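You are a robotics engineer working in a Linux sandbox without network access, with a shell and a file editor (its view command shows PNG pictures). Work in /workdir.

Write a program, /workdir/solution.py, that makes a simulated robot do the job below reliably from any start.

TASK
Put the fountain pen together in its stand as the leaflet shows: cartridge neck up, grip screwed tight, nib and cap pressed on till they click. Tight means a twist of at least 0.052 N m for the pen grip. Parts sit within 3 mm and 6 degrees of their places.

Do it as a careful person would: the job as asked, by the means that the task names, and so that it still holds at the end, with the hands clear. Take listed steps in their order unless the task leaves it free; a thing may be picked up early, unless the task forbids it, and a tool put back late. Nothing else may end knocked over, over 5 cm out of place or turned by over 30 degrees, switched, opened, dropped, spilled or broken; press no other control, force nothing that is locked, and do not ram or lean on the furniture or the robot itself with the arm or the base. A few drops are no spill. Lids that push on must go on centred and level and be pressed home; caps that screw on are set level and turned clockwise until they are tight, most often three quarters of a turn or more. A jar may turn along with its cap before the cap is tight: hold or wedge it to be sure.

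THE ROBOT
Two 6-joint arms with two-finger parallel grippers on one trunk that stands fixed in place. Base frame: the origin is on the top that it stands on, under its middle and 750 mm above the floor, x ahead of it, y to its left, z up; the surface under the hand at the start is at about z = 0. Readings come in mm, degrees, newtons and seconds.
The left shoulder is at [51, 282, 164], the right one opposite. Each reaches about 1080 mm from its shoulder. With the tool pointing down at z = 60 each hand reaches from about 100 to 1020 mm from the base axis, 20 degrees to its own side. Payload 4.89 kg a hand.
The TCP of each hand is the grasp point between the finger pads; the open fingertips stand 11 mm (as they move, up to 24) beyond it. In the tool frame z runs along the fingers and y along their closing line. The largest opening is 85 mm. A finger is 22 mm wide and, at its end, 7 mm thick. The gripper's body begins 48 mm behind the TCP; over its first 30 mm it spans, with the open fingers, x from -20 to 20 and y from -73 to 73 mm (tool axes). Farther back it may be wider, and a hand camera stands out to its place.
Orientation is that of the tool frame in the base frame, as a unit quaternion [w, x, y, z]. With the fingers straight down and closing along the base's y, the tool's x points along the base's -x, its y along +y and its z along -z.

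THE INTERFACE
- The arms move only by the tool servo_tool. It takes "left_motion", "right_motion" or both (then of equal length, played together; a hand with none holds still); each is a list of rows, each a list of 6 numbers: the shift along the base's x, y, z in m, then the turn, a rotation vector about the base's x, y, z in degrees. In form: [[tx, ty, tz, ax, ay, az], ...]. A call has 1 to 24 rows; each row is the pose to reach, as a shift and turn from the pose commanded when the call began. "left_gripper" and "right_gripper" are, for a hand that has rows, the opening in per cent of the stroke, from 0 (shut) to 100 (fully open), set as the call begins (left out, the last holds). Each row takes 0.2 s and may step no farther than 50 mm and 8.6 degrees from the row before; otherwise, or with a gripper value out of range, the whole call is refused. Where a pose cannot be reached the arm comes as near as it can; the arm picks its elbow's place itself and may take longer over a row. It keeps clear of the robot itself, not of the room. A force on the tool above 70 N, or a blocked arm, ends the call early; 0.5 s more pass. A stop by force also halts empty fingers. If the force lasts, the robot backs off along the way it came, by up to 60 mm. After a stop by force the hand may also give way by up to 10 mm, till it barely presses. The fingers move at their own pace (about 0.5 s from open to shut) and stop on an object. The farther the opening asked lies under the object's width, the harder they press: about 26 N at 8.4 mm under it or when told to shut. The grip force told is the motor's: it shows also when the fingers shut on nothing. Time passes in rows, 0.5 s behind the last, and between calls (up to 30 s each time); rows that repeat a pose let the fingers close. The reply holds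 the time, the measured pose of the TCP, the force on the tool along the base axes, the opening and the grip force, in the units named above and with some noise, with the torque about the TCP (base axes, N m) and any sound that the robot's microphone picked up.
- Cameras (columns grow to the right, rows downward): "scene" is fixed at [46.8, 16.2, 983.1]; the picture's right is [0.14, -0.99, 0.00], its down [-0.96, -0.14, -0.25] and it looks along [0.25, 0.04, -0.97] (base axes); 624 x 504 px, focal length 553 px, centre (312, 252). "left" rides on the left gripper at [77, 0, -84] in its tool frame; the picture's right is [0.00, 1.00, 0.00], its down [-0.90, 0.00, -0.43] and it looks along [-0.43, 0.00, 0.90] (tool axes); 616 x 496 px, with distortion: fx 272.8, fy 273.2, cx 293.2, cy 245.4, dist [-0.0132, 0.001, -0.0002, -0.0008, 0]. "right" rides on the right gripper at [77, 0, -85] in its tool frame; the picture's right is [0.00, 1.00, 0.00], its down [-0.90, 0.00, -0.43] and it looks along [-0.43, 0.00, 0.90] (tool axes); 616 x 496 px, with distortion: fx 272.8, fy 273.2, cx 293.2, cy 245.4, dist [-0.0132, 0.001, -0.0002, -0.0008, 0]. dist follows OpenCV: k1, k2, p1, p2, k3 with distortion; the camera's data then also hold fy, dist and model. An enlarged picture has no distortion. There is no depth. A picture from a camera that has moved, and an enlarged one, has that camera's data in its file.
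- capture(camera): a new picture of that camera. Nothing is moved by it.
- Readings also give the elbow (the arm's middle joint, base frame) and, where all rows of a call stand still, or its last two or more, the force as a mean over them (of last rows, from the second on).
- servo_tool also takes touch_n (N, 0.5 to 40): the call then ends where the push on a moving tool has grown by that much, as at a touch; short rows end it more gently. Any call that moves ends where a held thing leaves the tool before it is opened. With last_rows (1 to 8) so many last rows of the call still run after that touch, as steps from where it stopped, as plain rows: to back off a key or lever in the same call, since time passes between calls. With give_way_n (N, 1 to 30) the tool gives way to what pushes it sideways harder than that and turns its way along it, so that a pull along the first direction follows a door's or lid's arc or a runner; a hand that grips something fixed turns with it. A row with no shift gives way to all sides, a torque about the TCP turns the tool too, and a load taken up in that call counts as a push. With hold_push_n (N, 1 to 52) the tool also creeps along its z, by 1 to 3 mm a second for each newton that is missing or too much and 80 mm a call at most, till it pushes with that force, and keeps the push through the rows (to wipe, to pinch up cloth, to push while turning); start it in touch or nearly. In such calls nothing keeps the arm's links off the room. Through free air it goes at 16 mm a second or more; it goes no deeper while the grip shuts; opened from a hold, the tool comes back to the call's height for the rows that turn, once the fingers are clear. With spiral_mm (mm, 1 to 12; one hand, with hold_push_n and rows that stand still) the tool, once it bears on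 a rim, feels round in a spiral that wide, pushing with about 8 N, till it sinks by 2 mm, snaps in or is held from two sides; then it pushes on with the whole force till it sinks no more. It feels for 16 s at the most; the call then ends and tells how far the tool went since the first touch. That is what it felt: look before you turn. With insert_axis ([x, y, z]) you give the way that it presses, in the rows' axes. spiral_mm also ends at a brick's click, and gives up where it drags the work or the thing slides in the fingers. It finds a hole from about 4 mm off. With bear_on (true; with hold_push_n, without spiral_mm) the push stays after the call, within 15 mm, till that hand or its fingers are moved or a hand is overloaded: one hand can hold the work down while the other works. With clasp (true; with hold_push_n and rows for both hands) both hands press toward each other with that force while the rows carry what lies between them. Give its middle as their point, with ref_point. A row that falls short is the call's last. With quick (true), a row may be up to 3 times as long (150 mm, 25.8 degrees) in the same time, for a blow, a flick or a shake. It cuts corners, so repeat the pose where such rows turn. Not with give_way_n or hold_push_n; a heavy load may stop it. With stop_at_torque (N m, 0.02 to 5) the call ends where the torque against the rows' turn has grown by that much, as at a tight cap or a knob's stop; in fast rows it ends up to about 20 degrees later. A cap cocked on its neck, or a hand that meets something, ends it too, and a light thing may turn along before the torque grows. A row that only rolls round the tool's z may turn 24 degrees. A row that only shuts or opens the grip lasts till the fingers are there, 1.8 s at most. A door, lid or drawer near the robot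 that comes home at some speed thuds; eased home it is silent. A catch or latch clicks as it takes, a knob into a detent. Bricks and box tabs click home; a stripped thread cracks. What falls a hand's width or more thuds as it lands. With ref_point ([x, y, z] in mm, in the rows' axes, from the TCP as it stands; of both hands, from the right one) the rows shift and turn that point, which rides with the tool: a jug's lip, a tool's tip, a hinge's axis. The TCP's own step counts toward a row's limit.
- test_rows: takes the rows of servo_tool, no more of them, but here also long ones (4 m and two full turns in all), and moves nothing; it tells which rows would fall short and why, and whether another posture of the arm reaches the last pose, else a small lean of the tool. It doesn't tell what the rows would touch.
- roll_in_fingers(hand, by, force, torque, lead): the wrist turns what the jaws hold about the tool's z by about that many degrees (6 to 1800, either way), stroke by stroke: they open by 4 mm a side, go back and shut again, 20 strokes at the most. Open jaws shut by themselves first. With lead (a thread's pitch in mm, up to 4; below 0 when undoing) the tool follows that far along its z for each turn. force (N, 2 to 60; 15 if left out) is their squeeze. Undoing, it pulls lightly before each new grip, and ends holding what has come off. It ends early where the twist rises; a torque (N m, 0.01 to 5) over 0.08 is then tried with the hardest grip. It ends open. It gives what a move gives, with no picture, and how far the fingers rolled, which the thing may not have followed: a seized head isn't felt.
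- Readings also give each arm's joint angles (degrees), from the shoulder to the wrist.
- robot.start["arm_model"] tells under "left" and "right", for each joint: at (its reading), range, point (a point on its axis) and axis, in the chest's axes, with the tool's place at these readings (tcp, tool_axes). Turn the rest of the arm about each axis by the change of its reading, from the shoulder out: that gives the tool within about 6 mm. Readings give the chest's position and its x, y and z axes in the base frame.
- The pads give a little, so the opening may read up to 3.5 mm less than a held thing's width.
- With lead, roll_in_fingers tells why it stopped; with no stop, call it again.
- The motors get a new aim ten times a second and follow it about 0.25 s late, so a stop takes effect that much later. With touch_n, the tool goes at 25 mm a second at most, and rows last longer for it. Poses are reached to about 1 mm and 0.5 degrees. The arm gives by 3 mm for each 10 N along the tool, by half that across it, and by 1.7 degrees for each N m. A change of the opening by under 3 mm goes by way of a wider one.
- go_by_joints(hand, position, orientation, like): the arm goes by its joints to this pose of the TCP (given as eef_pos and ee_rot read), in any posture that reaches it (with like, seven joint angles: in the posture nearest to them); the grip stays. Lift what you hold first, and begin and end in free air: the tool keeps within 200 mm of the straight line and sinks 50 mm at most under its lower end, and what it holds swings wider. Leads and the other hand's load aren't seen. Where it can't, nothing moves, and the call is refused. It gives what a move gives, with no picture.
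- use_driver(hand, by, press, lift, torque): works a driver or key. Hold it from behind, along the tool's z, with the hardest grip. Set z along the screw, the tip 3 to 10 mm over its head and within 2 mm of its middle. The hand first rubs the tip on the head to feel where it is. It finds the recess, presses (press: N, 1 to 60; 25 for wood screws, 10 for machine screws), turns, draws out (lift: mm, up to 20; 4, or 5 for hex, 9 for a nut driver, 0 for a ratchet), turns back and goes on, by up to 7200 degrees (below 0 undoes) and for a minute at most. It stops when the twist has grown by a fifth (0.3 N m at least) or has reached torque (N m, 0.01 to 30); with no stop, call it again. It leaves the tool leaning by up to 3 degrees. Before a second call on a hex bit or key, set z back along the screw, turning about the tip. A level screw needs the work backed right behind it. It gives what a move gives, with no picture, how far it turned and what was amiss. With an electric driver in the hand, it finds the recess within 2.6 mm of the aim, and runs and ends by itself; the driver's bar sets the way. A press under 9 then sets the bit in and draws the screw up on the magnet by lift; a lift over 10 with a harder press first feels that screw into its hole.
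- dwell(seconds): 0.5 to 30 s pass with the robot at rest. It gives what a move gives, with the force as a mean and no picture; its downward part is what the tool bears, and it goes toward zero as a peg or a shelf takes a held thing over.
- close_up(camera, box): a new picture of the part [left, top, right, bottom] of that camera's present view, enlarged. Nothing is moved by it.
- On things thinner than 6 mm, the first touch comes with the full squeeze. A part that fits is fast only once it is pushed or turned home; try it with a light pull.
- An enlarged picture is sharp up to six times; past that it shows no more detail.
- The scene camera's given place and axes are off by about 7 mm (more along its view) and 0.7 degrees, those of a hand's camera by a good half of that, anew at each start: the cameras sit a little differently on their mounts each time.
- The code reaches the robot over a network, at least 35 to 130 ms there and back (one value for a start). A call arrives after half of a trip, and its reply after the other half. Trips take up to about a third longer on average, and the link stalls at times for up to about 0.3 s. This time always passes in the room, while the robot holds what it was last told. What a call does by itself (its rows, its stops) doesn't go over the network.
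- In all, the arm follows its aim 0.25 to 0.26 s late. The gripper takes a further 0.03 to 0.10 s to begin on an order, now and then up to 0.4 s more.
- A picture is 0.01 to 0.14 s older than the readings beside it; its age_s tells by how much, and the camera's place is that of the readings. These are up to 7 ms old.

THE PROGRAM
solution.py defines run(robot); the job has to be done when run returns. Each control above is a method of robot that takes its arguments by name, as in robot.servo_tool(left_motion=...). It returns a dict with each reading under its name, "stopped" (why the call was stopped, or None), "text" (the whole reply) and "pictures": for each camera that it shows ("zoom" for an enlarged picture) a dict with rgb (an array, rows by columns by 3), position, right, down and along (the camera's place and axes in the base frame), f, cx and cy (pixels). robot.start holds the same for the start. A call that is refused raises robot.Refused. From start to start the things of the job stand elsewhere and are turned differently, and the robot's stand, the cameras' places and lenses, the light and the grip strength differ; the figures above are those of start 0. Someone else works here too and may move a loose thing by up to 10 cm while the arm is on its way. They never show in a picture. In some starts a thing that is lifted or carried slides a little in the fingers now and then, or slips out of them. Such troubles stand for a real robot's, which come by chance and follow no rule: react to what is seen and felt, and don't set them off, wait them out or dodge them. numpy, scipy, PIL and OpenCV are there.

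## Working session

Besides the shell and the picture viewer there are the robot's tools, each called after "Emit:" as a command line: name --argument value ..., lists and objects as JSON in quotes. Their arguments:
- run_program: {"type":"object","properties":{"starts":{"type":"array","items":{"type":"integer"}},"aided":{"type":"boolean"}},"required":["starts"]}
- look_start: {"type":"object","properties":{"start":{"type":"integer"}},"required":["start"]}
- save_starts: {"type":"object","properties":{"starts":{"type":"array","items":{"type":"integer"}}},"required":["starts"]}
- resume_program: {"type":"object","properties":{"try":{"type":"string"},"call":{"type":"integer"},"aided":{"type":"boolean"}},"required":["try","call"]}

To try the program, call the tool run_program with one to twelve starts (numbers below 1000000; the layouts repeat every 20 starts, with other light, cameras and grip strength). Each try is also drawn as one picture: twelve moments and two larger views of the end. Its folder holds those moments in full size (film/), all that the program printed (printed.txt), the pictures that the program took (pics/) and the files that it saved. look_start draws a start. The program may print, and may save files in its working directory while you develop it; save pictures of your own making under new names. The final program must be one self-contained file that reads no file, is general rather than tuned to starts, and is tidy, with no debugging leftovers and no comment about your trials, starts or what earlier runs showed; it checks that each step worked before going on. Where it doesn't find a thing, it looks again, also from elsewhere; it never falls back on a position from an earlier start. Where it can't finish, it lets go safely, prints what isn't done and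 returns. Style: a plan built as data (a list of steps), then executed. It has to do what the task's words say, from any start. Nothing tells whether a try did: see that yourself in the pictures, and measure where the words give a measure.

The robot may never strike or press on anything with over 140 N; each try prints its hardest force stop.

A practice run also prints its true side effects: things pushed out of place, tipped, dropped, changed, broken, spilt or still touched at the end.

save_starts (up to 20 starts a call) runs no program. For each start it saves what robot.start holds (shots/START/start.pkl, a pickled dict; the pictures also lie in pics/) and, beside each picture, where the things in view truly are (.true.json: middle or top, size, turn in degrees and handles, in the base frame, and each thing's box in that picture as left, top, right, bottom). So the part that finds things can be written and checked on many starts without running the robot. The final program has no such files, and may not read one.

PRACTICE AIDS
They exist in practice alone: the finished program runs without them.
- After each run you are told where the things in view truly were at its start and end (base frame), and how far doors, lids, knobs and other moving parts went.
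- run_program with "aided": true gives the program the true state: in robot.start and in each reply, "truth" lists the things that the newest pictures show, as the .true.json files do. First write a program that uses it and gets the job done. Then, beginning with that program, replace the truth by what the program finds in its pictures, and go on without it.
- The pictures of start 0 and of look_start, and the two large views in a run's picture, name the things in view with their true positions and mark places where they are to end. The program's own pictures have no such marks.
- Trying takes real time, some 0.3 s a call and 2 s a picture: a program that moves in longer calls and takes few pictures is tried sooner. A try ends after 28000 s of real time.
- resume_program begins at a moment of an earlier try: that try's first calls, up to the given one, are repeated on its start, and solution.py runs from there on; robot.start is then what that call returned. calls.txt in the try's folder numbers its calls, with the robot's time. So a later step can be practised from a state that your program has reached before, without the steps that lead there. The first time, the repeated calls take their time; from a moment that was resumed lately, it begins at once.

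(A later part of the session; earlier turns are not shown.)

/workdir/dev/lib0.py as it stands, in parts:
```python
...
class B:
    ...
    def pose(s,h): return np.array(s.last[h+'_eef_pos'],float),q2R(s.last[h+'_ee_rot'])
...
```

View /workdir/pics/a.png

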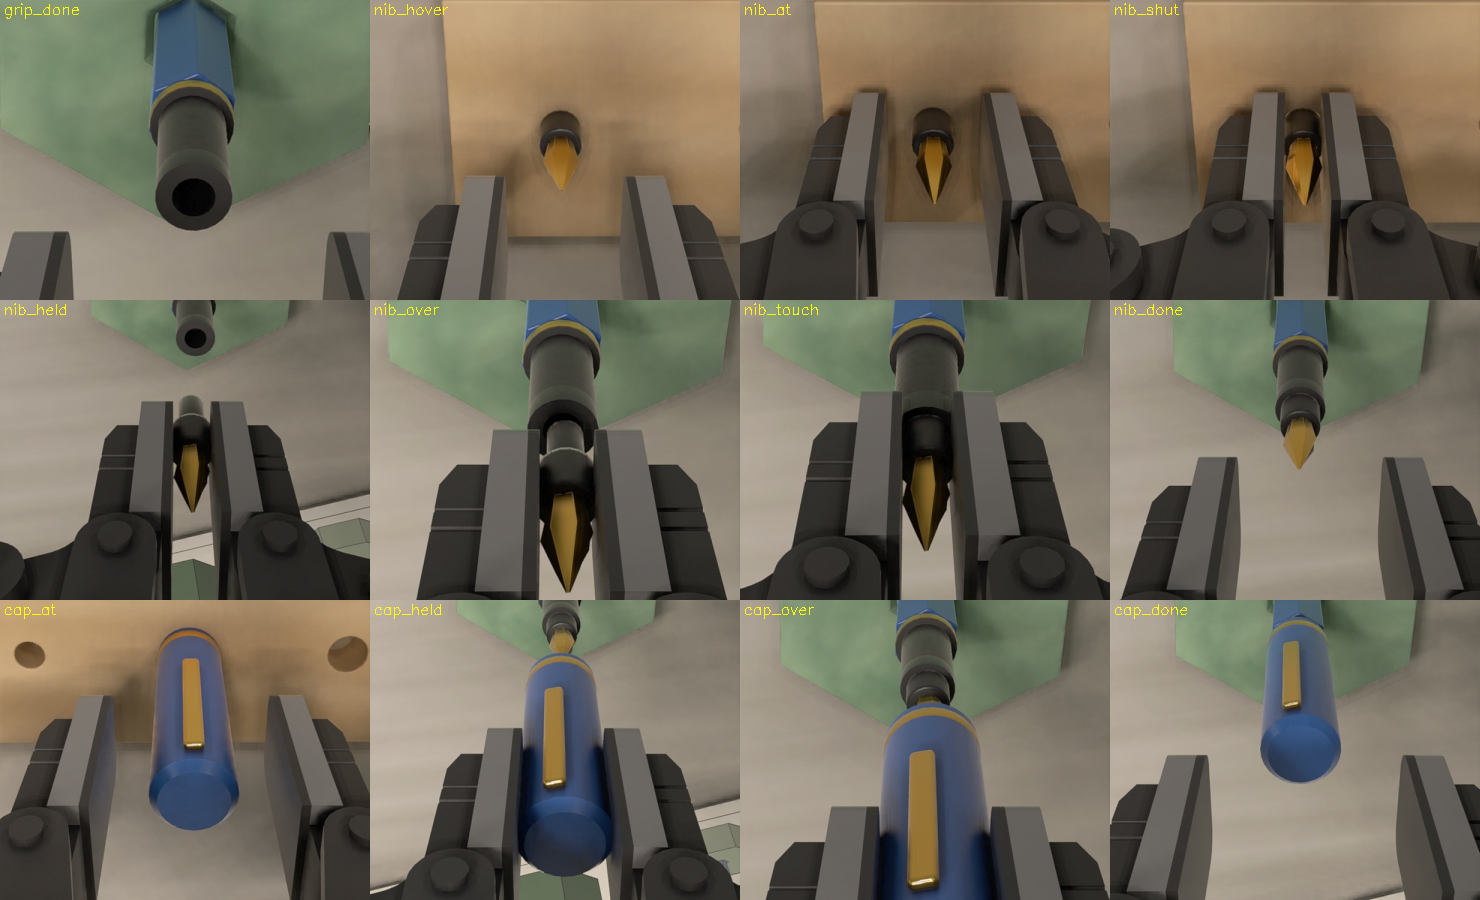

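```bash
mkdir -p /workdir/src && cd /workdir && cat > src/00_head.py <<'EOF'
"""Puts the fountain pen together in its stand.

The hand cameras find the stand, the rack, the parts and the leaflet, and are calibrated on the
stand's outline.  PLAN lists the leaflet's steps; each is carried out by whichever arm has room for
it, checked by sight and feel, and tried again if it did not work.
Lengths are in mm, angles in degrees, places in the base frame.
"""
import itertools
from dataclasses import dataclass, field

import cv2
import numpy as np
from scipy.optimize import least_squares
from scipy.spatial.transform import Rotation

HANDS = ("left", "right")
UP = np.array([0.0, 0.0, 1.0])


class Trouble(Exception):
    """A step did not work; the message says what was seen or felt."""


def unit(v):
    v = np.asarray(v, float)
    return v / np.maximum(np.linalg.norm(v, axis=-1, keepdims=True), 1e-9)


def wrap(angle, period=360.0):
    return (angle + period / 2) % period - period / 2


def heading(angle):
    """The level unit vector(s) at this angle from the base's x."""
    a = np.radians(angle)
    return np.stack([np.cos(a), np.sin(a), np.zeros_like(a)], axis=-1)


def bearing(v):
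    return float(np.degrees(np.arctan2(v[1], v[0])))


def turn(vector):
    """The rotation matrix of a rotation vector."""
    return Rotation.from_rotvec(vector, degrees=True).as_matrix()


def turn_between(start, end):
    """The rotation vector that takes the axes `start` to the axes `end`."""
    return Rotation.from_matrix(end @ start.T).as_rotvec(degrees=True)


def angle_between(a, b):
    return float(np.degrees(np.arccos(np.clip(unit(a) @ unit(b), -1, 1))))


def level_distance(a, b):
    return float(np.hypot(a[0] - b[0], a[1] - b[1]))

EOF
cat > src/10_arm.py <<'EOF'

# ---------------------------------------------------------------- the arms and the room they need

SIDE = {"left": 1.0, "right": -1.0}
UPPER_ARM, FOREARM, WRIST_LINK, HAND_LENGTH, WRIST_OFFSET = 425.0, 392.0, 100.0, 242.0, 134.0
ROLL_LIMIT = 171.0
TIP = 23.5                                   # how far nearly shut fingertips stand beyond the TCP
CAMERA_PLACE = np.array([77.0, 0.0, -84.0])  # in the tool frame, as drawn
CAMERA_AXES = turn([0, -25.5, 0]) @ np.array([[0.0, -1, 0], [1, 0, 0], [0, 0, 1]])
TRUNK = [((0, 0, 0), (0, 0, 40), 54), ((-85, 0, 90), (52, 0, 90), 30), ((0, 0, 90), (-150, 0, 900), 19)]


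def shoulder_of(hand):
    return np.array([60.0, 420.0 * SIDE[hand], 164.0])


def arm_plane(hand, tcp, axis):
    """For TCP places and tool z axes: the arm's outward and sideways directions, the direction
    of its wrist link, and the wrist's distance along the outward direction."""
    side = SIDE[hand]
    wrist = tcp - HAND_LENGTH * axis - shoulder_of(hand)
    reach = np.sqrt(np.maximum(wrist[..., 0] ** 2 + wrist[..., 1] ** 2 - WRIST_OFFSET ** 2, 0))
    swing = side * np.degrees(np.arctan2(side * wrist[..., 1], wrist[..., 0]) + np.arctan2(WRIST_OFFSET, reach))
    outward, sideways = heading(swing), heading(swing + 90 * side)
    return outward, sideways, unit(side * np.cross(axis, sideways)), reach


def tool_axes(hand, tcp, axis, roll):
    """The tool's axes (as columns) when the last joint stands at `roll`."""
    link = arm_plane(hand, tcp, axis)[2]
    roll = np.radians(roll)[..., None]
    x = -link * np.cos(roll) + np.cross(axis, link) * np.sin(roll)
    return np.stack([x, np.cross(axis, x), axis], axis=-1)


def roll_of(hand, tcp, axes):
    link = arm_plane(hand, tcp, axes[..., 2])[2]
    x = axes[..., 0]
    return np.degrees(np.arctan2(np.sum(x * np.cross(axes[..., 2], link), -1), -np.sum(x * link, -1)))


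def pointing_down(yaw):
    """Tool axes with the fingers straight down and the camera looking toward `yaw`."""
    return np.column_stack([-heading(yaw), heading(yaw + 90), -UP])


def arm_links(hand, tcp, axis):
    """The links as capsules (from, to, radius), and whether the joints allow each pose."""
    outward, sideways, link, reach = arm_plane(hand, tcp, axis)
    shoulder = np.broadcast_to(shoulder_of(hand), tcp.shape)
    wrist = tcp - HAND_LENGTH * axis
    pivot = wrist - WRIST_LINK * link
    out, up = np.sum((pivot - shoulder) * outward, -1), pivot[..., 2] - shoulder[..., 2]
    span = np.hypot(out, up)
    lift = np.arctan2(out, up) - np.arccos(np.clip(
        (UPPER_ARM ** 2 + span ** 2 - FOREARM ** 2) / (2 * UPPER_ARM * span), -1, 1))
    elbow = shoulder + UPPER_ARM * (np.sin(lift)[..., None] * outward + np.cos(lift)[..., None] * UP)
    allowed = (reach > 40) & (span > 135) & (span < 800) & (lift > np.radians(-90)) & (outward[..., 0] > -0.95)
    return allowed, [
        (shoulder * [1, 1, 0], shoulder, 70), (shoulder, shoulder - 150 * sideways, 64),
        (shoulder - 138 * sideways, elbow - 138 * sideways, 56), (elbow - 150 * sideways, elbow, 64),
        (elbow - 7 * sideways, pivot + 127 * sideways, 44), (pivot + 150 * sideways, pivot, 46),
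        (pivot - 20 * link, wrist, 46), (wrist - 20 * axis, tcp - 100 * axis, 46)]


def hand_balls(opening):
    """The fingers, their links and the camera, as balls (x, y, z, radius) in the tool frame."""
    half, tip = opening / 2, TIP - 12.5 * (opening / 85) ** 2
    balls = [(77, 0, -96, 34), (45, 0, -105, 26)] + [(0, y, -72, 25) for y in (-48, -24, 0, 24, 48)]
    for side in (-1, 1):
        balls += [(x, side * (half + 3.5), tip - z, 3.5) for x in (-8, 0, 8) for z in (3.5, 10)]
        balls += [(x, side * (half + 7), tip - z, 7) for x in (-5, 5) for z in (18, 28)]
        balls += [(0, side * (half + 13), tip - 44, 15), (0, side * (0.6 * half + 33), -42, 19)]
    return np.array(balls, float)


def to_capsule(points, start, end, radius):
    start, along = np.asarray(start, float), np.subtract(end, start, dtype=float)
    start, along = start[..., None, :], along[..., None, :]
    t = np.clip(np.sum((points - start) * along, -1) / np.sum(along * along, -1), 0, 1)
    return np.linalg.norm(points - start - t[..., None] * along, axis=-1) - radius


def capsule(start, end, radius):
    """Obstacles are functions that give the distance of points from them."""
    return lambda points: to_capsule(points, start, end, radius)


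def upright(centre, radius, top):
    return lambda points: np.maximum(np.hypot(points[..., 0] - centre[0], points[..., 1] - centre[1]) - radius,
                                     points[..., 2] - top)


def block(centre, yaw, length, width, top, lean=0.0):
    """A block on the table; its near long side may lean back."""
    def distance(points):
        along, across = (points - centre) @ heading(yaw), (points - centre) @ heading(yaw + 90)
        front = -(across + width / 2) * np.cos(np.radians(lean)) + points[..., 2] * np.sin(np.radians(lean))
        return np.maximum.reduce([abs(along) - length / 2, front, across - width / 2, points[..., 2] - top])
    return distance


def clearance(hand, tcp, axes, opening, obstacles, load=None):
    """For each pose, the least gap between arm, hand and load and the robot, table and obstacles."""
    allowed, links = arm_links(hand, tcp, axes[..., 2])
    balls = hand_balls(opening) if load is None else np.vstack([hand_balls(opening), load])
    points = [tcp[:, None] + np.einsum("nij,kj->nki", axes, balls[:, :3])]
    radii = [balls[:, 3]]
    for (start, end, radius), count in zip(links[:2:-1], (5, 3, 4, 8, 3)):
        points.append(start[:, None] + np.linspace(0, 1, count)[:, None] * (end - start)[:, None])
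        radii.append(np.full(count, radius))
    points, radii = np.concatenate(points, axis=1), np.concatenate(radii)
    gaps = np.minimum.reduce([points[..., 2] + 8] + [obstacle(points) for obstacle in obstacles]
                             + [to_capsule(points, *part) for part in TRUNK]) - radii
    outer = len(balls) + 8
    own = np.minimum.reduce([to_capsule(points[:, :outer], *link) for link in links[:3]]) - radii[:outer]
    forearm = to_capsule(points[:, :len(balls)], *links[4]) - radii[:len(balls)]
    gap = np.minimum.reduce([gaps.min(1), own.min(1), forearm.min(1)])
    return np.where(allowed & (abs(roll_of(hand, tcp, axes)) <= ROLL_LIMIT + 2), gap, -99.0)


def sweep(hand, start, end):
    """Poses on the straight way between two poses (TCP, axes), a row's length apart."""
    (p0, r0), (p1, r1) = start, end
    a, b = roll_of(hand, p0, r0), roll_of(hand, p1, r1)
    count = max(1, int(np.ceil(max(np.linalg.norm(p1 - p0) / 40, abs(b - a) / 8))))
    while True:
        t = np.linspace(0, 1, count + 1)
        tcp = p0 + t[:, None] * (p1 - p0)
        axes = tool_axes(hand, tcp, unit(r0[:, 2] + t[:, None] * (r1[:, 2] - r0[:, 2])), a + t * (b - a))
        steps = Rotation.from_matrix(axes[1:] @ axes[:-1].transpose(0, 2, 1)).magnitude()
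        if np.degrees(steps.max()) < 8 or count > 150:
            return tcp, axes
        count += 1 + count // 8


def find_route(hand, start, end, gap_at):
    """The poses of a clear way from start to end, or None.  `gap_at` gives the clearance of poses.
    The way goes straight if it can, else over and around, and never comes closer than its ends do."""
    (p0, r0), (p1, r1) = start, end
    end_gaps = gap_at(np.array([p0, p1]), np.array([r0, r1]))
    rolls = roll_of(hand, p0, r0), roll_of(hand, p1, r1)

    def between(place, share):
        axis = unit(r0[:, 2] + share * (r1[:, 2] - r0[:, 2]))
        return place, tool_axes(hand, place, axis, np.array(rolls[0] + share * (rolls[1] - rolls[0])))

    def is_clear(a, b):
        tcp, axes = sweep(hand, a, b)
        tcp, axes = (np.concatenate(x) for x in zip(*[
            (t[1:], r[1:]) for i in range(len(tcp) - 1)
            for t, r in [halved(hand, (tcp[i], axes[i]), (tcp[i + 1], axes[i + 1]))]]))
        needed = np.minimum.reduce([np.full(len(tcp), 14.0)] + [
            gap - 1.5 + 0.1 * np.linalg.norm(tcp - p, axis=1) for gap, p in zip(end_gaps, (p0, p1))])
        return bool(np.all(gap_at(tcp, axes) >= needed))

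    routes = [[start, end]]
    for rise in (0, 30, 70, 120, 180, 260):
        z = max(p0[2], p1[2]) + rise
        over = [(np.array([p[0], p[1], z]), r) for p, r in (start, end)]
        routes.append([start, *over, end])
        for x, y in itertools.product((190, 260, 330), (-260, -130, 0, 130, 260)):
            place = np.array([x, y, z], float)
            routes.append([start, over[0], between(place, 0.5), over[1], end])
            routes.append([start, over[0], between(place, 0), between(place, 1), over[1], end])
    routes.sort(key=lambda way: 25 * len(way) + sum(np.linalg.norm(b[0] - a[0]) for a, b in zip(way, way[1:])))
    known = {}
    for way in routes:
        for a, b in zip(way, way[1:]):
            key = np.round(np.r_[a[0], a[1].ravel(), b[0], b[1].ravel()], 2).tobytes()
            if key not in known:
                known[key] = is_clear(a, b)
            if not known[key]:
                break
        else:
            return way
    return None

EOF
python3 - <<'EOF'
s=open('/workdir/src/10_arm.py').read()
s=s.replace('''def sweep(hand, start, end):
    """Poses on the straight way between two poses (TCP, axes), a row's length apart."""''','''def sweep(hand, start, end, step=40.0):
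    """Poses on the straight way between two poses (TCP, axes), at most a row's length apart."""''')
s=s.replace("np.linalg.norm(p1 - p0) / 40,","np.linalg.norm(p1 - p0) / step,")
s=s.replace('''        tcp, axes = sweep(hand, a, b)
        tcp, axes = (np.concatenate(x) for x in zip(*[
            (t[1:], r[1:]) for i in range(len(tcp) - 1)
            for t, r in [halved(hand, (tcp[i], axes[i]), (tcp[i + 1], axes[i + 1]))]]))
''','''        tcp, axes = sweep(hand, a, b, step=10.0)
''')
open('/workdir/src/10_arm.py','w').write(s)
EOF
cat > dev/t_kin.py <<'EOF'
import pickle
for f in ['00_head','10_arm']: exec(open(f'src/{f}.py').read())
print(np.round(CAMERA_AXES,3))
for s in pickle.load(open('runs/004_start0/S.pkl','rb'))[::4]:
    h=s['hand']; ok,L=arm_links(h,s['p'][None],s['R'][None,:,2])
    r=roll_of(h,s['p'],s['R'])
    print(h,s['q'],round(r,1),np.round(L[3][1][0]),ok,np.abs(tool_axes(h,s['p'],s['R'][:,2],np.array(r))-s['R']).max().round(4),clearance(h,s['p'][None],s['R'][None],85,[]).round())
EOF
python3 dev/t_kin.py
```

```text
[[ 0.    -0.903 -0.431]
 [ 1.     0.     0.   ]
 [ 0.    -0.431  0.903]]
left [20.1, -19.8, 0.0, 128.6, 108.8, 90.0, 20.1] 20.1 [-75. 470. 564.] [ True] 0.0 [136.]
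left [16.2, -30.9, 0.0, 147.3, 116.2, 90.1, 106.2] 106.3 [-150.  481.  529.] [ True] 0.0 [93.]
left [-0.4, -42.8, 0.0, 150.7, 107.6, 90.0, 89.6] 89.6 [-229.  418.  476.] [ True] 0.0 [42.]
left [33.7, -24.4, 0.0, 136.6, 112.5, 90.0, -86.5] -86.5 [-86. 517. 551.] [ True] 0.0 [103.]
right [39.8, -4.4, 0.0, 123.8, 119.5, 90.1, -5.0] 5.0 [  35. -441.  588.] [ True] 0.0 [113.]
right [33.2, -11.4, 0.0, 129.6, 118.2, 90.0, 78.3] -78.2 [ -10. -466.  581.] [ True] 0.0 [144.]
right [64.6, -6.8, 0.0, 144.1, 154.1, 121.4, 59.7] -59.6 [  38. -465.  586.] [ True] 0.0 [53.]
```

```bash
cd /workdir && cat > src/20_view.py <<'EOF'

# ---------------------------------------------------------------- pictures

@dataclass
class Mount:
    """How a camera truly sits, against its given place: shift and turn in its own axes."""
    error: np.ndarray = field(default_factory=lambda: np.zeros(6))
    offset: np.ndarray = field(default_factory=lambda: np.zeros(3))  # of its given place from the TCP readings
    calibrated: bool = False


class View:
    """A picture without distortion, with the geometry to go between it and the room."""

    def __init__(self, picture, mount, pose=None):
        self.rgb, self.mount, self.pose = picture["rgb"], mount, pose
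        self.f, self.centre = picture["f"], np.array([picture["cx"], picture["cy"]]) - 0.5
        self.given_place = np.array(picture["position"], float)
        self.given_axes = Rotation.from_matrix(
            np.column_stack([picture["right"], picture["down"], picture["along"]])).as_matrix()
        self.size = np.array(self.rgb.shape[1::-1])

    def camera(self, error=None):
        error = self.mount.error if error is None else error
        return self.given_place - self.mount.offset + self.given_axes @ error[:3], self.given_axes @ turn(error[3:])

    @property
    def eye(self):
        return self.camera()[0]

    def project(self, points, error=None):
        place, axes = self.camera(error)
        local = (np.asarray(points, float) - place) @ axes
        return self.centre + self.f * local[..., :2] / np.maximum(local[..., 2:], 1.0)

    def rays(self, pixels):
        flat = (np.asarray(pixels, float) - self.centre) / self.f
        return np.concatenate([flat, np.ones_like(flat[..., :1])], axis=-1) @ self.camera()[1].T

    def at_height(self, pixels, z):
        rays = self.rays(pixels)
        return self.eye + rays * ((z - self.eye[2]) / np.minimum(rays[..., 2:], -1e-3))

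    def shows(self, pixels, margin=2):
        return np.all((pixels >= margin) & (pixels <= self.size - 1 - margin), axis=-1)

    def pixels_per_mm(self, point):
        place, axes = self.camera()
        return self.f / max(float((point - place) @ axes[:, 2]), 1.0)

EOF
cat > src/50_robot.py <<'EOF'

# ---------------------------------------------------------------- moving, feeling, looking

class Link:
    """The robot's controls, with the newest readings and the sounds heard."""

    def __init__(self, robot):
        self.robot, self.readings, self.sounds = robot, dict(robot.start), []

    def call(self, control, **arguments):
        try:
            reply = getattr(self.robot, control)(**arguments)
        except self.robot.Refused as refusal:
            raise Trouble(f"{control} was refused: {refusal}") from refusal
        self.readings.update({name: value for name, value in reply.items() if name != "pictures"})
        self.sounds += [line for line in reply["text"].splitlines() if line.startswith("heard")]
        return reply

    def picture(self, camera, box):
        return self.call("close_up", camera=camera, box=[float(edge) for edge in box])["pictures"]["zoom"]


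class Arm:
    """One arm with its gripper and hand camera."""

    def __init__(self, link, hand):
        self.link, self.hand, self.mount = link, hand, Mount()
        lens = link.robot.start["pictures"][hand]
        self.f, self.centre, self.size = lens["f"], np.array([lens["cx"], lens["cy"]]), np.array(lens["rgb"].shape[1::-1])

    def reading(self, name):
        return np.array(self.link.readings[f"{self.hand}_{name}"], float)

    @property
    def tcp(self):
        return self.reading("eef_pos")

    @property
    def axes(self):
        w, x, y, z = self.reading("ee_rot")
        return Rotation.from_quat([x, y, z, w]).as_matrix()

    @property
    def pose(self):
        return self.tcp, self.axes

    @property
    def opening(self):
        return float(self.reading("gripper_width"))

    def rows_to(self, places, axes):
        tcp, now = self.pose
        return [[*map(float, (place - tcp) / 1000), *map(float, turn_between(now, r))] for place, r in zip(places, axes)]

    def play(self, rows, opening=None, **options):
        """Runs rows; tells why they were stopped, if they were."""
        if opening is not None:
            options[f"{self.hand}_gripper"] = float(np.clip(opening / 0.85, 0, 100))
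        return self.link.call("servo_tool", **{f"{self.hand}_motion": rows}, **options)["stopped"]

    def follow(self, way, step=40.0, opening=None):
        """Goes through these poses on straight ways."""
        legs = [sweep(self.hand, a, b, step) for a, b in zip([self.pose] + way, way)]
        places, axes = (np.concatenate([leg[k][1:] for leg in legs]) for k in (0, 1))
        for first in range(0, len(places), 23):
            rows = self.rows_to(places[first:first + 23], axes[first:first + 23])
            stopped = self.play(rows + rows[-1:], opening)
            if stopped or np.linalg.norm(self.tcp - places[first + len(rows) - 1]) > 8:
                raise Trouble(f"the {self.hand} arm did not get where it was sent ({stopped or 'it fell short'})")

    def shift(self, by, step=40.0, **options):
        """Moves by a vector without turning; tells why it was stopped, if it was."""
        count = int(np.clip(np.ceil(np.linalg.norm(by) / step), 1, 24))
        return self.play([[*map(float, np.asarray(by) * (i + 1) / count / 1000), 0.0, 0.0, 0.0]
                          for i in range(count)], **options)

    def settle(self, tcp, axes, tolerance=0.35):
        """Corrects the pose by small steps until the readings are at it."""
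        for attempt in range(9):
            error = tcp - self.tcp
            if np.hypot(*error[:2]) < tolerance + 0.05 * max(attempt - 3, 0) and abs(error[2]) < 0.8:
                return
            row = self.rows_to([self.tcp + 0.8 * error], [axes])[0]
            self.play([row])

    def set_opening(self, opening):
        self.play([[0.0] * 6] * 3, opening)

    def reaches(self, poses):
        """Whether the robot itself finds these poses, one after the other, in reach."""
        rows = self.rows_to(*zip(*poses))
        return "fall short" not in self.link.call("test_rows", **{f"{self.hand}_motion": rows})["text"]

    def look(self, point=None, radius=None):
        """A picture of what lies within `radius` of `point`, or of the camera's whole field."""
        box = [0, 0, *self.size]
        if point is not None:
            tcp, axes = self.pose
            local = (point - tcp - axes @ CAMERA_PLACE) @ axes @ CAMERA_AXES - self.mount.error[:3]
            depth = max(local[2], 20.0)
            half = self.size / self.size[1] * np.clip(self.f * radius / depth, self.size[1] / 12, self.size[1] / 2)
            middle = np.clip(self.centre + self.f * local[:2] / depth, half, self.size - half)
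            box = [*(middle - half), *(middle + half)]
        return View(self.link.picture(self.hand, box), self.mount, self.pose)

EOF
cat > dev/wrap.py <<'EOF'

# ---- development wrapper (not part of the final program)
import pickle as _pk, time as _time, traceback as _tb
_LOG=[]; _NOTE=['']
class _Rec:
    def __init__(s,r): s._r=r; s.start=r.start; s.Refused=r.Refused; s.last=dict(r.start); s.n=0
    def __getattr__(s,name):
        def f(**kw):
            rep=getattr(s._r,name)(**kw); s.n+=1
            s.last.update({k:v for k,v in rep.items() if k!='pictures'})
            fr=[x.name for x in _tb.extract_stack()[:-1] if x.filename.endswith('solution.py') or x.filename=='<string>']
            e=dict(n=s.n,call=name,kw=kw,stack=fr,note=_NOTE[0],rep={k:v for k,v in rep.items() if k!='pictures'},
                   pose={h:(s.last[h+'_eef_pos'],s.last[h+'_ee_rot'],s.last[h+'_gripper_width']) for h in HANDS},t=s.last['time_s'])
            if rep.get('pictures'):
                pic=dict(list(rep['pictures'].values())[0]); pic['png']=cv2.imencode('.png',pic.pop('rgb'))[1].tobytes(); e['pic']=pic
                if 'arms' in _DEV and kw.get('camera') in HANDS:
                    m=_DEV['arms'][kw['camera']].mount; e['mount']=(m.error.copy(),m.offset.copy())
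            _LOG.append(e); return rep
        return f
_DEV={}
_run=run
def run(robot):
    r=_Rec(robot); _DEV['robot']=r
    try: _run(r)
    finally: _pk.dump(_LOG,open('log.pkl','wb'))
EOF
cat > dev/e7.py <<'EOF'
def parked(hand,swing,reach):
    side=SIDE[hand]; tcp=shoulder_of(hand)*[1,1,0]+reach*heading(side*swing)-WRIST_OFFSET*heading(side*(swing+90))+430*UP
    return tcp,tool_axes(hand,tcp,-UP,np.array(0.))
def run(robot):
    link=Link(robot); arms={h:Arm(link,h) for h in HANDS}; _DEV['arms']=arms
    lean=turn([0,25.5,0])@pointing_down(0)
    order=sorted(HANDS,key=lambda h:-SIDE[h]*arms[h].tcp[1])
    for h in order:
        a=arms[h]; a.follow([(np.r_[a.tcp[:2],max(350,a.tcp[2])],a.axes)])
    for h in order[::-1]:
        a=arms[h]; a.follow([(np.array([300,SIDE[h]*170,350.]),pointing_down(0))])
    for h in HANDS:
        a=arms[h]; a.follow([(np.array([300,SIDE[h]*140,320.]),lean)])
    _NOTE[0]='survey'
    for h in HANDS: arms[h].look()
    sc=robot.start['pictures']['scene']['rgb'].shape
    link.picture('scene',[0,0,sc[1],sc[0]])
    _NOTE[0]='park'
    for h in HANDS:
        a=arms[h]; a.follow([parked(h,s,r) for s,r in [(0,330),(30,330),(60,330),(90,430),(120,500)]]); print(a.tcp,a.reading('joint angles'))
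    link.picture('scene',[0,0,sc[1],sc[0]])
EOF
cat > dev/build.sh <<'EOF'
#!/bin/bash
# build.sh final | dev [extra files]
cd /workdir
if [ "$1" = final ]; then cat src/*.py > solution.py; else shift; cat src/*.py "$@" dev/wrap.py > solution.py; fi
python3 -m py_compile solution.py && wc -l solution.py
EOF
chmod +x dev/build.sh; sed -i 's/for h in order\[::-1\]:/for h in order:/' dev/e7.py; dev/build.sh dev dev/e7.py
```

```text
435 solution.py
```

Emit:
run_program --starts '[14,19]' --aided true

```text
start 14: the program ran to its end; ended at 27 s after 14 calls; force stops 0; side effects: none; picture: runs/008_start14/film.png
truly, at the start (base frame, mm): pen stand middle [147.0, 272.0, 15.0], turned 170.0 degrees; pen barrel middle [171.0, 53.0, 38.0], turned -86.0 degrees; ink cartridge middle [181.0, -82.0, 41.0], turned -86.0 degrees; pen grip middle [171.0, 131.0, 19.0], turned 17.0 degrees; pen nib middle [185.0, -127.0, 28.0], turned -86.0 degrees; pen cap middle [177.0, -37.0, 51.0], turned -86.0 degrees; fountain pen leaflet middle [416.0, 280.0, 133.0], turned -90.0 degrees; pen parts rack middle [178.0, -37.0, 17.0], turned -86.0 degrees
truly, at the end (base frame, mm): pen stand middle [147.0, 272.0, 15.0], turned 170.0 degrees; pen barrel middle [171.0, 53.0, 38.0], turned -86.0 degrees; ink cartridge middle [181.0, -82.0, 41.0], turned -86.0 degrees; pen grip middle [171.0, 131.0, 19.0], turned 17.0 degrees; pen nib middle [185.0, -127.0, 28.0], turned -86.0 degrees; pen cap middle [177.0, -37.0, 51.0], turned -86.0 degrees
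[-76.8 919.1 429.9] [-120.3    2.3    0.    75.4   77.6   89.9   -0.6]
[ -74.  -920.4  431.4] [-119.9    2.3    0.    75.2   77.6   90.2    0.3]

start 19: the program ran to its end; ended at 26 s after 14 calls; force stops 0; side effects: none; picture: runs/008_start19/film.png
truly, at the start (base frame, mm): pen stand middle [143.0, 46.0, 15.0], turned 13.0 degrees; pen barrel middle [137.0, -98.0, 38.0], turned -87.0 degrees; ink cartridge middle [144.0, -232.0, 41.0], turned -87.0 degrees; pen grip middle [135.0, -42.0, 19.0], turned -76.0 degrees; pen nib middle [146.0, -277.0, 28.0], turned -87.0 degrees; pen cap middle [141.0, -188.0, 51.0], turned -87.0 degrees; fountain pen leaflet middle [376.0, 149.0, 133.0], turned -100.0 degrees; pen parts rack middle [142.0, -188.0, 17.0], turned -87.0 degrees
truly, at the end (base frame, mm): pen stand middle [143.0, 46.0, 15.0], turned 13.0 degrees; pen barrel middle [137.0, -98.0, 38.0], turned -87.0 degrees; ink cartridge middle [144.0, -232.0, 41.0], turned -87.0 degrees; pen grip middle [135.0, -42.0, 19.0], turned -76.0 degrees; pen nib middle [146.0, -277.0, 28.0], turned -87.0 degrees; pen cap middle [141.0, -188.0, 51.0], turned -87.0 degrees
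[-72.  920.  430.5] [-120.     2.1    0.    75.6   77.8   89.6   -0.3]
[ -74.8 -920.3  430.7] [-120.2    2.4    0.    75.2   77.5   89.7   -0.2]
```

```bash
cd /workdir && cat > dev/dl.py <<'EOF'
import pickle,glob,sys,os
for _f in sorted(glob.glob('/workdir/src/*.py')): exec(compile(open(_f).read(),_f,'exec'))
from PIL import Image
def load(d): return pickle.load(open(glob.glob('/workdir/runs/'+d+'*')[0]+'/log.pkl' if not d.startswith('/') else d+'/log.pkl','rb'))
def rgb(e): return cv2.imdecode(np.frombuffer(e['pic']['png'],np.uint8),1)
def q2R(q): return Rotation.from_quat([q[1],q[2],q[3],q[0]]).as_matrix()
def view(e,mount=None):
    pic=dict(e['pic']); pic['rgb']=rgb(e); c=e['kw']['camera']
    if mount is None: mount=Mount(*e['mount']) if 'mount' in e else Mount()
    pose=(np.array(e['pose'][c][0]),q2R(e['pose'][c][1])) if c in HANDS else None
    return View(pic,mount,pose)
def truth(e): return {t['name'].split()[-1]:t for t in e['rep'].get('truth',[])}
def sheet(ims,cols,k=1.0,out='/workdir/pics/a.png',gamma=0.75,labels=None):
    o=[]
    h=max(i.shape[0] for i in ims); w=max(i.shape[1] for i in ims)
    for n,a in enumerate(ims):
        b=np.zeros((h,w,3),np.uint8); b[:a.shape[0],:a.shape[1]]=a
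        b=cv2.resize(b,None,fx=k,fy=k,interpolation=cv2.INTER_AREA); b=(255*(b/255.)**gamma).astype(np.uint8)
        if labels: cv2.putText(b,str(labels[n]),(3,13),0,.45,(255,255,0),1)
        o.append(b)
    o+=[o[0]*0]*(-len(o)%cols)
    Image.fromarray(np.vstack([np.hstack(o[j:j+cols]) for j in range(0,len(o),cols)])).save(out)
EOF
python3 - <<'EOF'
exec(open('/workdir/dev/dl.py').read())
ims=[rgb(e) for d in ['008_start14','008_start19'] for e in load(d) if 'pic' in e]
sheet(ims,4,0.7)
EOF
```

```text
(no output)
```

View /workdir/pics/a.png

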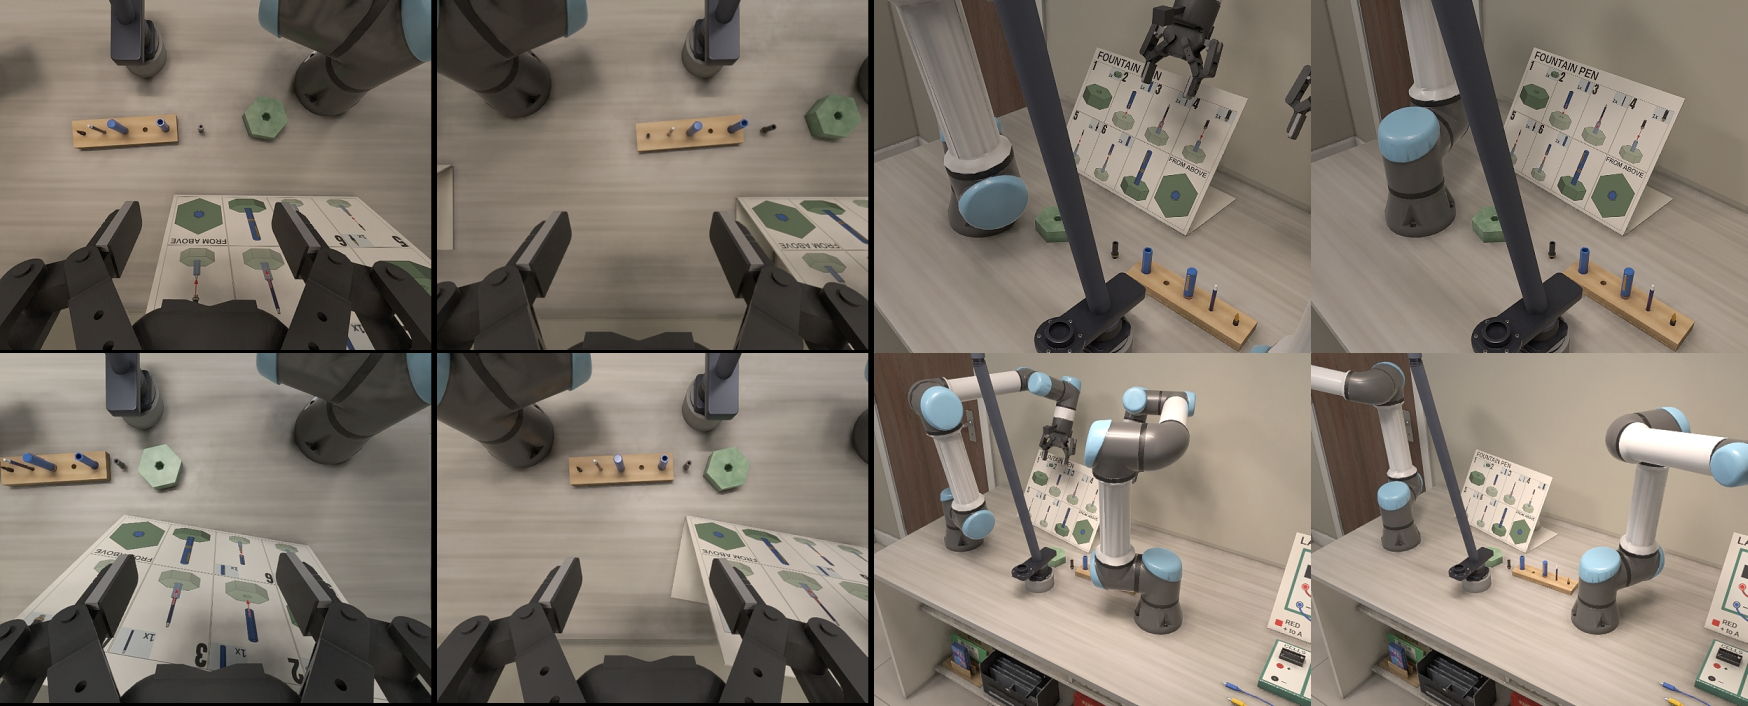

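```bash
cd /workdir && python3 - <<'EOF'
s=open('dev/e7.py').read()
s=s[:s.index("    _NOTE[0]='park'")]
open('dev/e8.py','w').write(s)
EOF
dev/build.sh dev dev/e8.py
```

```text
431 solution.py
```

Emit:
run_program --starts '[20,21,22,23,24,25,26,27,28,29]' --aided true

```text
start 20: the program ran to its end; ended at 11 s after 9 calls; force stops 0; side effects: none; picture: runs/009_start20/film.png
truly, at the start (base frame, mm): pen stand middle [245.0, 182.0, 15.0], turned -38.0 degrees; pen barrel middle [264.0, 8.0, 38.0], turned -92.0 degrees; ink cartridge middle [260.0, -127.0, 41.0], turned -92.0 degrees; pen grip middle [337.0, 194.0, 19.0], turned -5.0 degrees; pen nib middle [258.0, -172.0, 28.0], turned -92.0 degrees; pen cap middle [260.0, -82.0, 51.0], turned -92.0 degrees; fountain pen leaflet middle [500.0, 205.0, 133.0], turned -81.0 degrees; pen parts rack middle [261.0, -82.0, 17.0], turned -92.0 degrees
truly, at the end (base frame, mm): pen stand middle [245.0, 182.0, 15.0], turned -38.0 degrees; pen barrel middle [264.0, 8.0, 38.0], turned -92.0 degrees; ink cartridge middle [260.0, -127.0, 41.0], turned -92.0 degrees; pen grip middle [337.0, 194.0, 19.0], turned -5.0 degrees; pen nib middle [258.0, -172.0, 28.0], turned -92.0 degrees; pen cap middle [260.0, -82.0, 51.0], turned -92.0 degrees; fountain pen leaflet middle [500.0, 205.0, 133.0], turned -81.0 degrees; pen parts rack middle [261.0, -82.0, 17.0], turned -92.0 degrees

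start 21: the program ran to its end; ended at 9 s after 9 calls; force stops 0; side effects: none; picture: runs/009_start21/film.png
truly, at the start (base frame, mm): pen stand middle [126.0, 138.0, 15.0], turned 87.0 degrees; pen barrel middle [123.0, 8.0, 38.0], turned -88.0 degrees; ink cartridge middle [128.0, -127.0, 41.0], turned -88.0 degrees; pen grip middle [223.0, 24.0, 19.0], turned -51.0 degrees; pen cap middle [126.0, -82.0, 51.0], turned -88.0 degrees; fountain pen leaflet middle [387.0, 226.0, 133.0], turned -99.0 degrees
truly, at the end (base frame, mm): pen stand middle [126.0, 138.0, 15.0], turned 87.0 degrees; pen barrel middle [123.0, 8.0, 38.0], turned -88.0 degrees; ink cartridge middle [128.0, -127.0, 41.0], turned -88.0 degrees; pen grip middle [223.0, 24.0, 19.0], turned -51.0 degrees; pen nib middle [130.0, -172.0, 28.0], turned -88.0 degrees; pen cap middle [126.0, -82.0, 51.0], turned -88.0 degrees; fountain pen leaflet middle [387.0, 226.0, 133.0], turned -99.0 degrees; pen parts rack middle [127.0, -82.0, 17.0], turned -88.0 degrees

start 22: the program ran to its end; ended at 10 s after 9 calls; force stops 0; side effects: none; picture: runs/009_start22/film.png
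truly, at the start (base frame, mm): pen stand middle [125.0, 234.0, 15.0], turned 98.0 degrees; pen barrel middle [125.0, 110.0, 38.0], turned -90.0 degrees; ink cartridge middle [125.0, -25.0, 41.0], turned -90.0 degrees; pen grip middle [176.0, 86.0, 19.0], turned 36.0 degrees; pen nib middle [125.0, -70.0, 28.0], turned -90.0 degrees; pen cap middle [124.0, 20.0, 51.0], turned -90.0 degrees; fountain pen leaflet middle [382.0, 314.0, 133.0], turned -82.0 degrees; pen parts rack middle [125.0, 20.0, 17.0], turned -90.0 degrees
truly, at the end (base frame, mm): pen stand middle [125.0, 234.0, 15.0], turned 98.0 degrees; pen barrel middle [125.0, 110.0, 38.0], turned -90.0 degrees; ink cartridge middle [125.0, -25.0, 41.0], turned -90.0 degrees; pen grip middle [176.0, 86.0, 19.0], turned 36.0 degrees; pen nib middle [125.0, -70.0, 28.0], turned -90.0 degrees; pen cap middle [124.0, 20.0, 51.0], turned -90.0 degrees; fountain pen leaflet middle [382.0, 314.0, 133.0], turned -82.0 degrees; pen parts rack middle [125.0, 20.0, 17.0], turned -90.0 degrees

start 23: the program ran to its end; ended at 10 s after 9 calls; force stops 0; side effects: none; picture: runs/009_start23/film.png
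truly, at the start (base frame, mm): pen stand middle [333.0, 172.0, 15.0], turned 126.0 degrees; pen barrel middle [262.0, 1.0, 38.0], turned -85.0 degrees; ink cartridge middle [274.0, -133.0, 41.0], turned -85.0 degrees; pen grip middle [226.0, -85.0, 19.0], turned 126.0 degrees; pen nib middle [278.0, -178.0, 28.0], turned -85.0 degrees; pen cap middle [269.0, -89.0, 51.0], turned -85.0 degrees; fountain pen leaflet middle [550.0, 252.0, 133.0], turned -88.0 degrees; pen parts rack middle [270.0, -88.0, 17.0], turned -85.0 degrees
truly, at the end (base frame, mm): pen stand middle [333.0, 172.0, 15.0], turned 126.0 degrees; pen barrel middle [262.0, 1.0, 38.0], turned -85.0 degrees; ink cartridge middle [274.0, -133.0, 41.0], turned -85.0 degrees; pen grip middle [226.0, -85.0, 19.0], turned 126.0 degrees; pen nib middle [278.0, -178.0, 28.0], turned -85.0 degrees; pen cap middle [269.0, -89.0, 51.0], turned -85.0 degrees; pen parts rack middle [270.0, -88.0, 17.0], turned -85.0 degrees; fountain pen leaflet middle [550.0, 252.0, 133.0], turned -88.0 degrees

start 24: the program ran to its end; ended at 10 s after 9 calls; force stops 0; side effects: none; picture: runs/009_start24/film.png
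truly, at the start (base frame, mm): pen stand middle [275.0, 204.0, 15.0], turned -28.0 degrees; pen barrel middle [240.0, -45.0, 38.0], turned -101.0 degrees; pen grip middle [167.0, 135.0, 19.0], turned 16.0 degrees; pen cap middle [221.0, -134.0, 51.0], turned -101.0 degrees; fountain pen leaflet middle [509.0, 163.0, 133.0], turned -91.0 degrees; pen parts rack middle [222.0, -134.0, 17.0], turned -101.0 degrees
truly, at the end (base frame, mm): pen stand middle [275.0, 204.0, 15.0], turned -28.0 degrees; pen barrel middle [240.0, -45.0, 38.0], turned -101.0 degrees; ink cartridge middle [214.0, -178.0, 41.0], turned -101.0 degrees; pen grip middle [167.0, 135.0, 19.0], turned 16.0 degrees; pen nib middle [205.0, -222.0, 28.0], turned -101.0 degrees; pen cap middle [221.0, -134.0, 51.0], turned -101.0 degrees; fountain pen leaflet middle [509.0, 163.0, 133.0], turned -91.0 degrees; pen parts rack middle [222.0, -134.0, 17.0], turned -101.0 degrees

start 25: the program ran to its end; ended at 10 s after 9 calls; force stops 0; side effects: none; picture: runs/009_start25/film.png
truly, at the start (base frame, mm): pen stand middle [197.0, 262.0, 15.0], turned 165.0 degrees; pen barrel middle [241.0, -6.0, 38.0], turned -116.0 degrees; ink cartridge middle [182.0, -127.0, 41.0], turned -116.0 degrees; pen grip middle [168.0, -238.0, 19.0], turned 167.0 degrees; pen nib middle [162.0, -167.0, 28.0], turned -116.0 degrees; pen cap middle [201.0, -86.0, 51.0], turned -116.0 degrees; fountain pen leaflet middle [441.0, 223.0, 133.0], turned -96.0 degrees; pen parts rack middle [202.0, -86.0, 17.0], turned -116.0 degrees
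truly, at the end (base frame, mm): pen stand middle [197.0, 262.0, 15.0], turned 165.0 degrees; pen barrel middle [241.0, -6.0, 38.0], turned -116.0 degrees; ink cartridge middle [182.0, -127.0, 41.0], turned -116.0 degrees; pen grip middle [168.0, -238.0, 19.0], turned 167.0 degrees; pen nib middle [162.0, -167.0, 28.0], turned -116.0 degrees; pen cap middle [201.0, -86.0, 51.0], turned -116.0 degrees; fountain pen leaflet middle [441.0, 223.0, 133.0], turned -96.0 degrees; pen parts rack middle [202.0, -86.0, 17.0], turned -116.0 degrees

start 26: the program ran to its end; ended at 9 s after 9 calls; force stops 0; side effects: none; picture: runs/009_start26/film.png
truly, at the start (base frame, mm): pen stand middle [89.0, 203.0, 15.0], turned 26.0 degrees; pen barrel middle [131.0, 10.0, 38.0], turned -86.0 degrees; pen grip middle [214.0, -69.0, 19.0], turned 67.0 degrees; pen cap middle [136.0, -80.0, 51.0], turned -86.0 degrees; fountain pen leaflet middle [366.0, 268.0, 133.0], turned -91.0 degrees; pen parts rack middle [137.0, -80.0, 17.0], turned -86.0 degrees
truly, at the end (base frame, mm): pen stand middle [89.0, 203.0, 15.0], turned 26.0 degrees; pen barrel middle [131.0, 10.0, 38.0], turned -86.0 degrees; ink cartridge middle [140.0, -125.0, 41.0], turned -86.0 degrees; pen grip middle [214.0, -69.0, 19.0], turned 67.0 degrees; pen nib middle [143.0, -170.0, 28.0], turned -86.0 degrees; pen cap middle [136.0, -80.0, 51.0], turned -86.0 degrees; fountain pen leaflet middle [366.0, 268.0, 133.0], turned -91.0 degrees; pen parts rack middle [137.0, -80.0, 17.0], turned -86.0 degrees

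start 27: the program ran to its end; ended at 10 s after 9 calls; force stops 0; side effects: none; picture: runs/009_start27/film.png
truly, at the start (base frame, mm): pen stand middle [163.0, 172.0, 15.0], turned -6.0 degrees; pen barrel middle [183.0, 13.0, 38.0], turned -94.0 degrees; pen cap middle [176.0, -76.0, 51.0], turned -94.0 degrees; fountain pen leaflet middle [422.0, 247.0, 133.0], turned -99.0 degrees; pen parts rack middle [176.0, -76.0, 17.0], turned -94.0 degrees
truly, at the end (base frame, mm): pen stand middle [163.0, 172.0, 15.0], turned -6.0 degrees; pen barrel middle [183.0, 13.0, 38.0], turned -94.0 degrees; ink cartridge middle [173.0, -121.0, 41.0], turned -94.0 degrees; pen grip middle [231.0, -246.0, 19.0], turned -58.0 degrees; pen nib middle [169.0, -166.0, 28.0], turned -94.0 degrees; pen cap middle [176.0, -76.0, 51.0], turned -94.0 degrees; fountain pen leaflet middle [422.0, 247.0, 133.0], turned -99.0 degrees; pen parts rack middle [176.0, -76.0, 17.0], turned -94.0 degrees

start 28: the program ran to its end; ended at 10 s after 9 calls; force stops 0; side effects: none; picture: runs/009_start28/film.png
truly, at the start (base frame, mm): pen stand middle [76.0, 219.0, 15.0], turned -81.0 degrees; pen barrel middle [131.0, 114.0, 38.0], turned -90.0 degrees; ink cartridge middle [131.0, -21.0, 41.0], turned -90.0 degrees; pen nib middle [130.0, -66.0, 28.0], turned -90.0 degrees; pen cap middle [130.0, 24.0, 51.0], turned -90.0 degrees; fountain pen leaflet middle [377.0, 320.0, 133.0], turned -96.0 degrees
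truly, at the end (base frame, mm): pen stand middle [76.0, 219.0, 15.0], turned -81.0 degrees; pen barrel middle [131.0, 114.0, 38.0], turned -90.0 degrees; ink cartridge middle [131.0, -21.0, 41.0], turned -90.0 degrees; pen grip middle [215.0, 86.0, 19.0], turned 110.0 degrees; pen nib middle [130.0, -66.0, 28.0], turned -90.0 degrees; pen cap middle [130.0, 24.0, 51.0], turned -90.0 degrees; fountain pen leaflet middle [377.0, 320.0, 133.0], turned -96.0 degrees; pen parts rack middle [131.0, 24.0, 17.0], turned -90.0 degrees

start 29: the program ran to its end; ended at 10 s after 9 calls; force stops 0; side effects: none; picture: runs/009_start29/film.png
truly, at the start (base frame, mm): pen stand middle [49.0, 192.0, 15.0], turned 87.0 degrees; pen barrel middle [191.0, -1.0, 38.0], turned -99.0 degrees; pen grip middle [255.0, -151.0, 19.0], turned -27.0 degrees; pen cap middle [175.0, -90.0, 51.0], turned -99.0 degrees; fountain pen leaflet middle [397.0, 263.0, 133.0], turned -88.0 degrees
truly, at the end (base frame, mm): pen stand middle [49.0, 192.0, 15.0], turned 87.0 degrees; pen barrel middle [191.0, -1.0, 38.0], turned -99.0 degrees; ink cartridge middle [169.0, -134.0, 41.0], turned -99.0 degrees; pen grip middle [255.0, -151.0, 19.0], turned -27.0 degrees; pen nib middle [161.0, -179.0, 28.0], turned -99.0 degrees; pen cap middle [175.0, -90.0, 51.0], turned -99.0 degrees; fountain pen leaflet middle [397.0, 263.0, 133.0], turned -88.0 degrees; pen parts rack middle [176.0, -90.0, 17.0], turned -99.0 degrees
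```

```bash
cd /workdir && python3 - <<'EOF'
exec(open('/workdir/dev/dl.py').read())
ims=[];lab=[]
for k in range(20,30):
    L=[e for e in load(f'009_start{k}') if 'pic' in e]
    ims.append(rgb(L[k%2])[:400]); lab.append(k)
# rectified leaflet
L=[e for e in load('008_start19') if 'pic' in e]; v=view(L[3])
s=pickle.load(open('shots/4/start.pkl','rb')); v=View(s['pictures']['scene'],Mount()); c=np.array([509,163,0.]); yaw=-91
uu,ww=np.meshgrid(np.linspace(-230,230,616),np.linspace(320,-20,400)); lean=np.radians(27)
P=c+uu[...,None]*heading(yaw)+(-96.5+ww*np.sin(lean))[...,None]*heading(yaw+90)+(ww*np.cos(lean))[...,None]*UP
m=v.project(P).astype(np.float32); r=cv2.remap(v.rgb,m[...,0],m[...,1],cv2.INTER_CUBIC)
for u in range(-200,201,50):
  for w in range(0,301,50): cv2.circle(r,(int((u+230)/460*615),int((320-w)/340*399)),2,(255,0,0),-1)
ims.append(r); lab.append('leaf')
sheet(ims,4,0.75,labels=lab,gamma=1)
EOF
```

```text
(no output)
```

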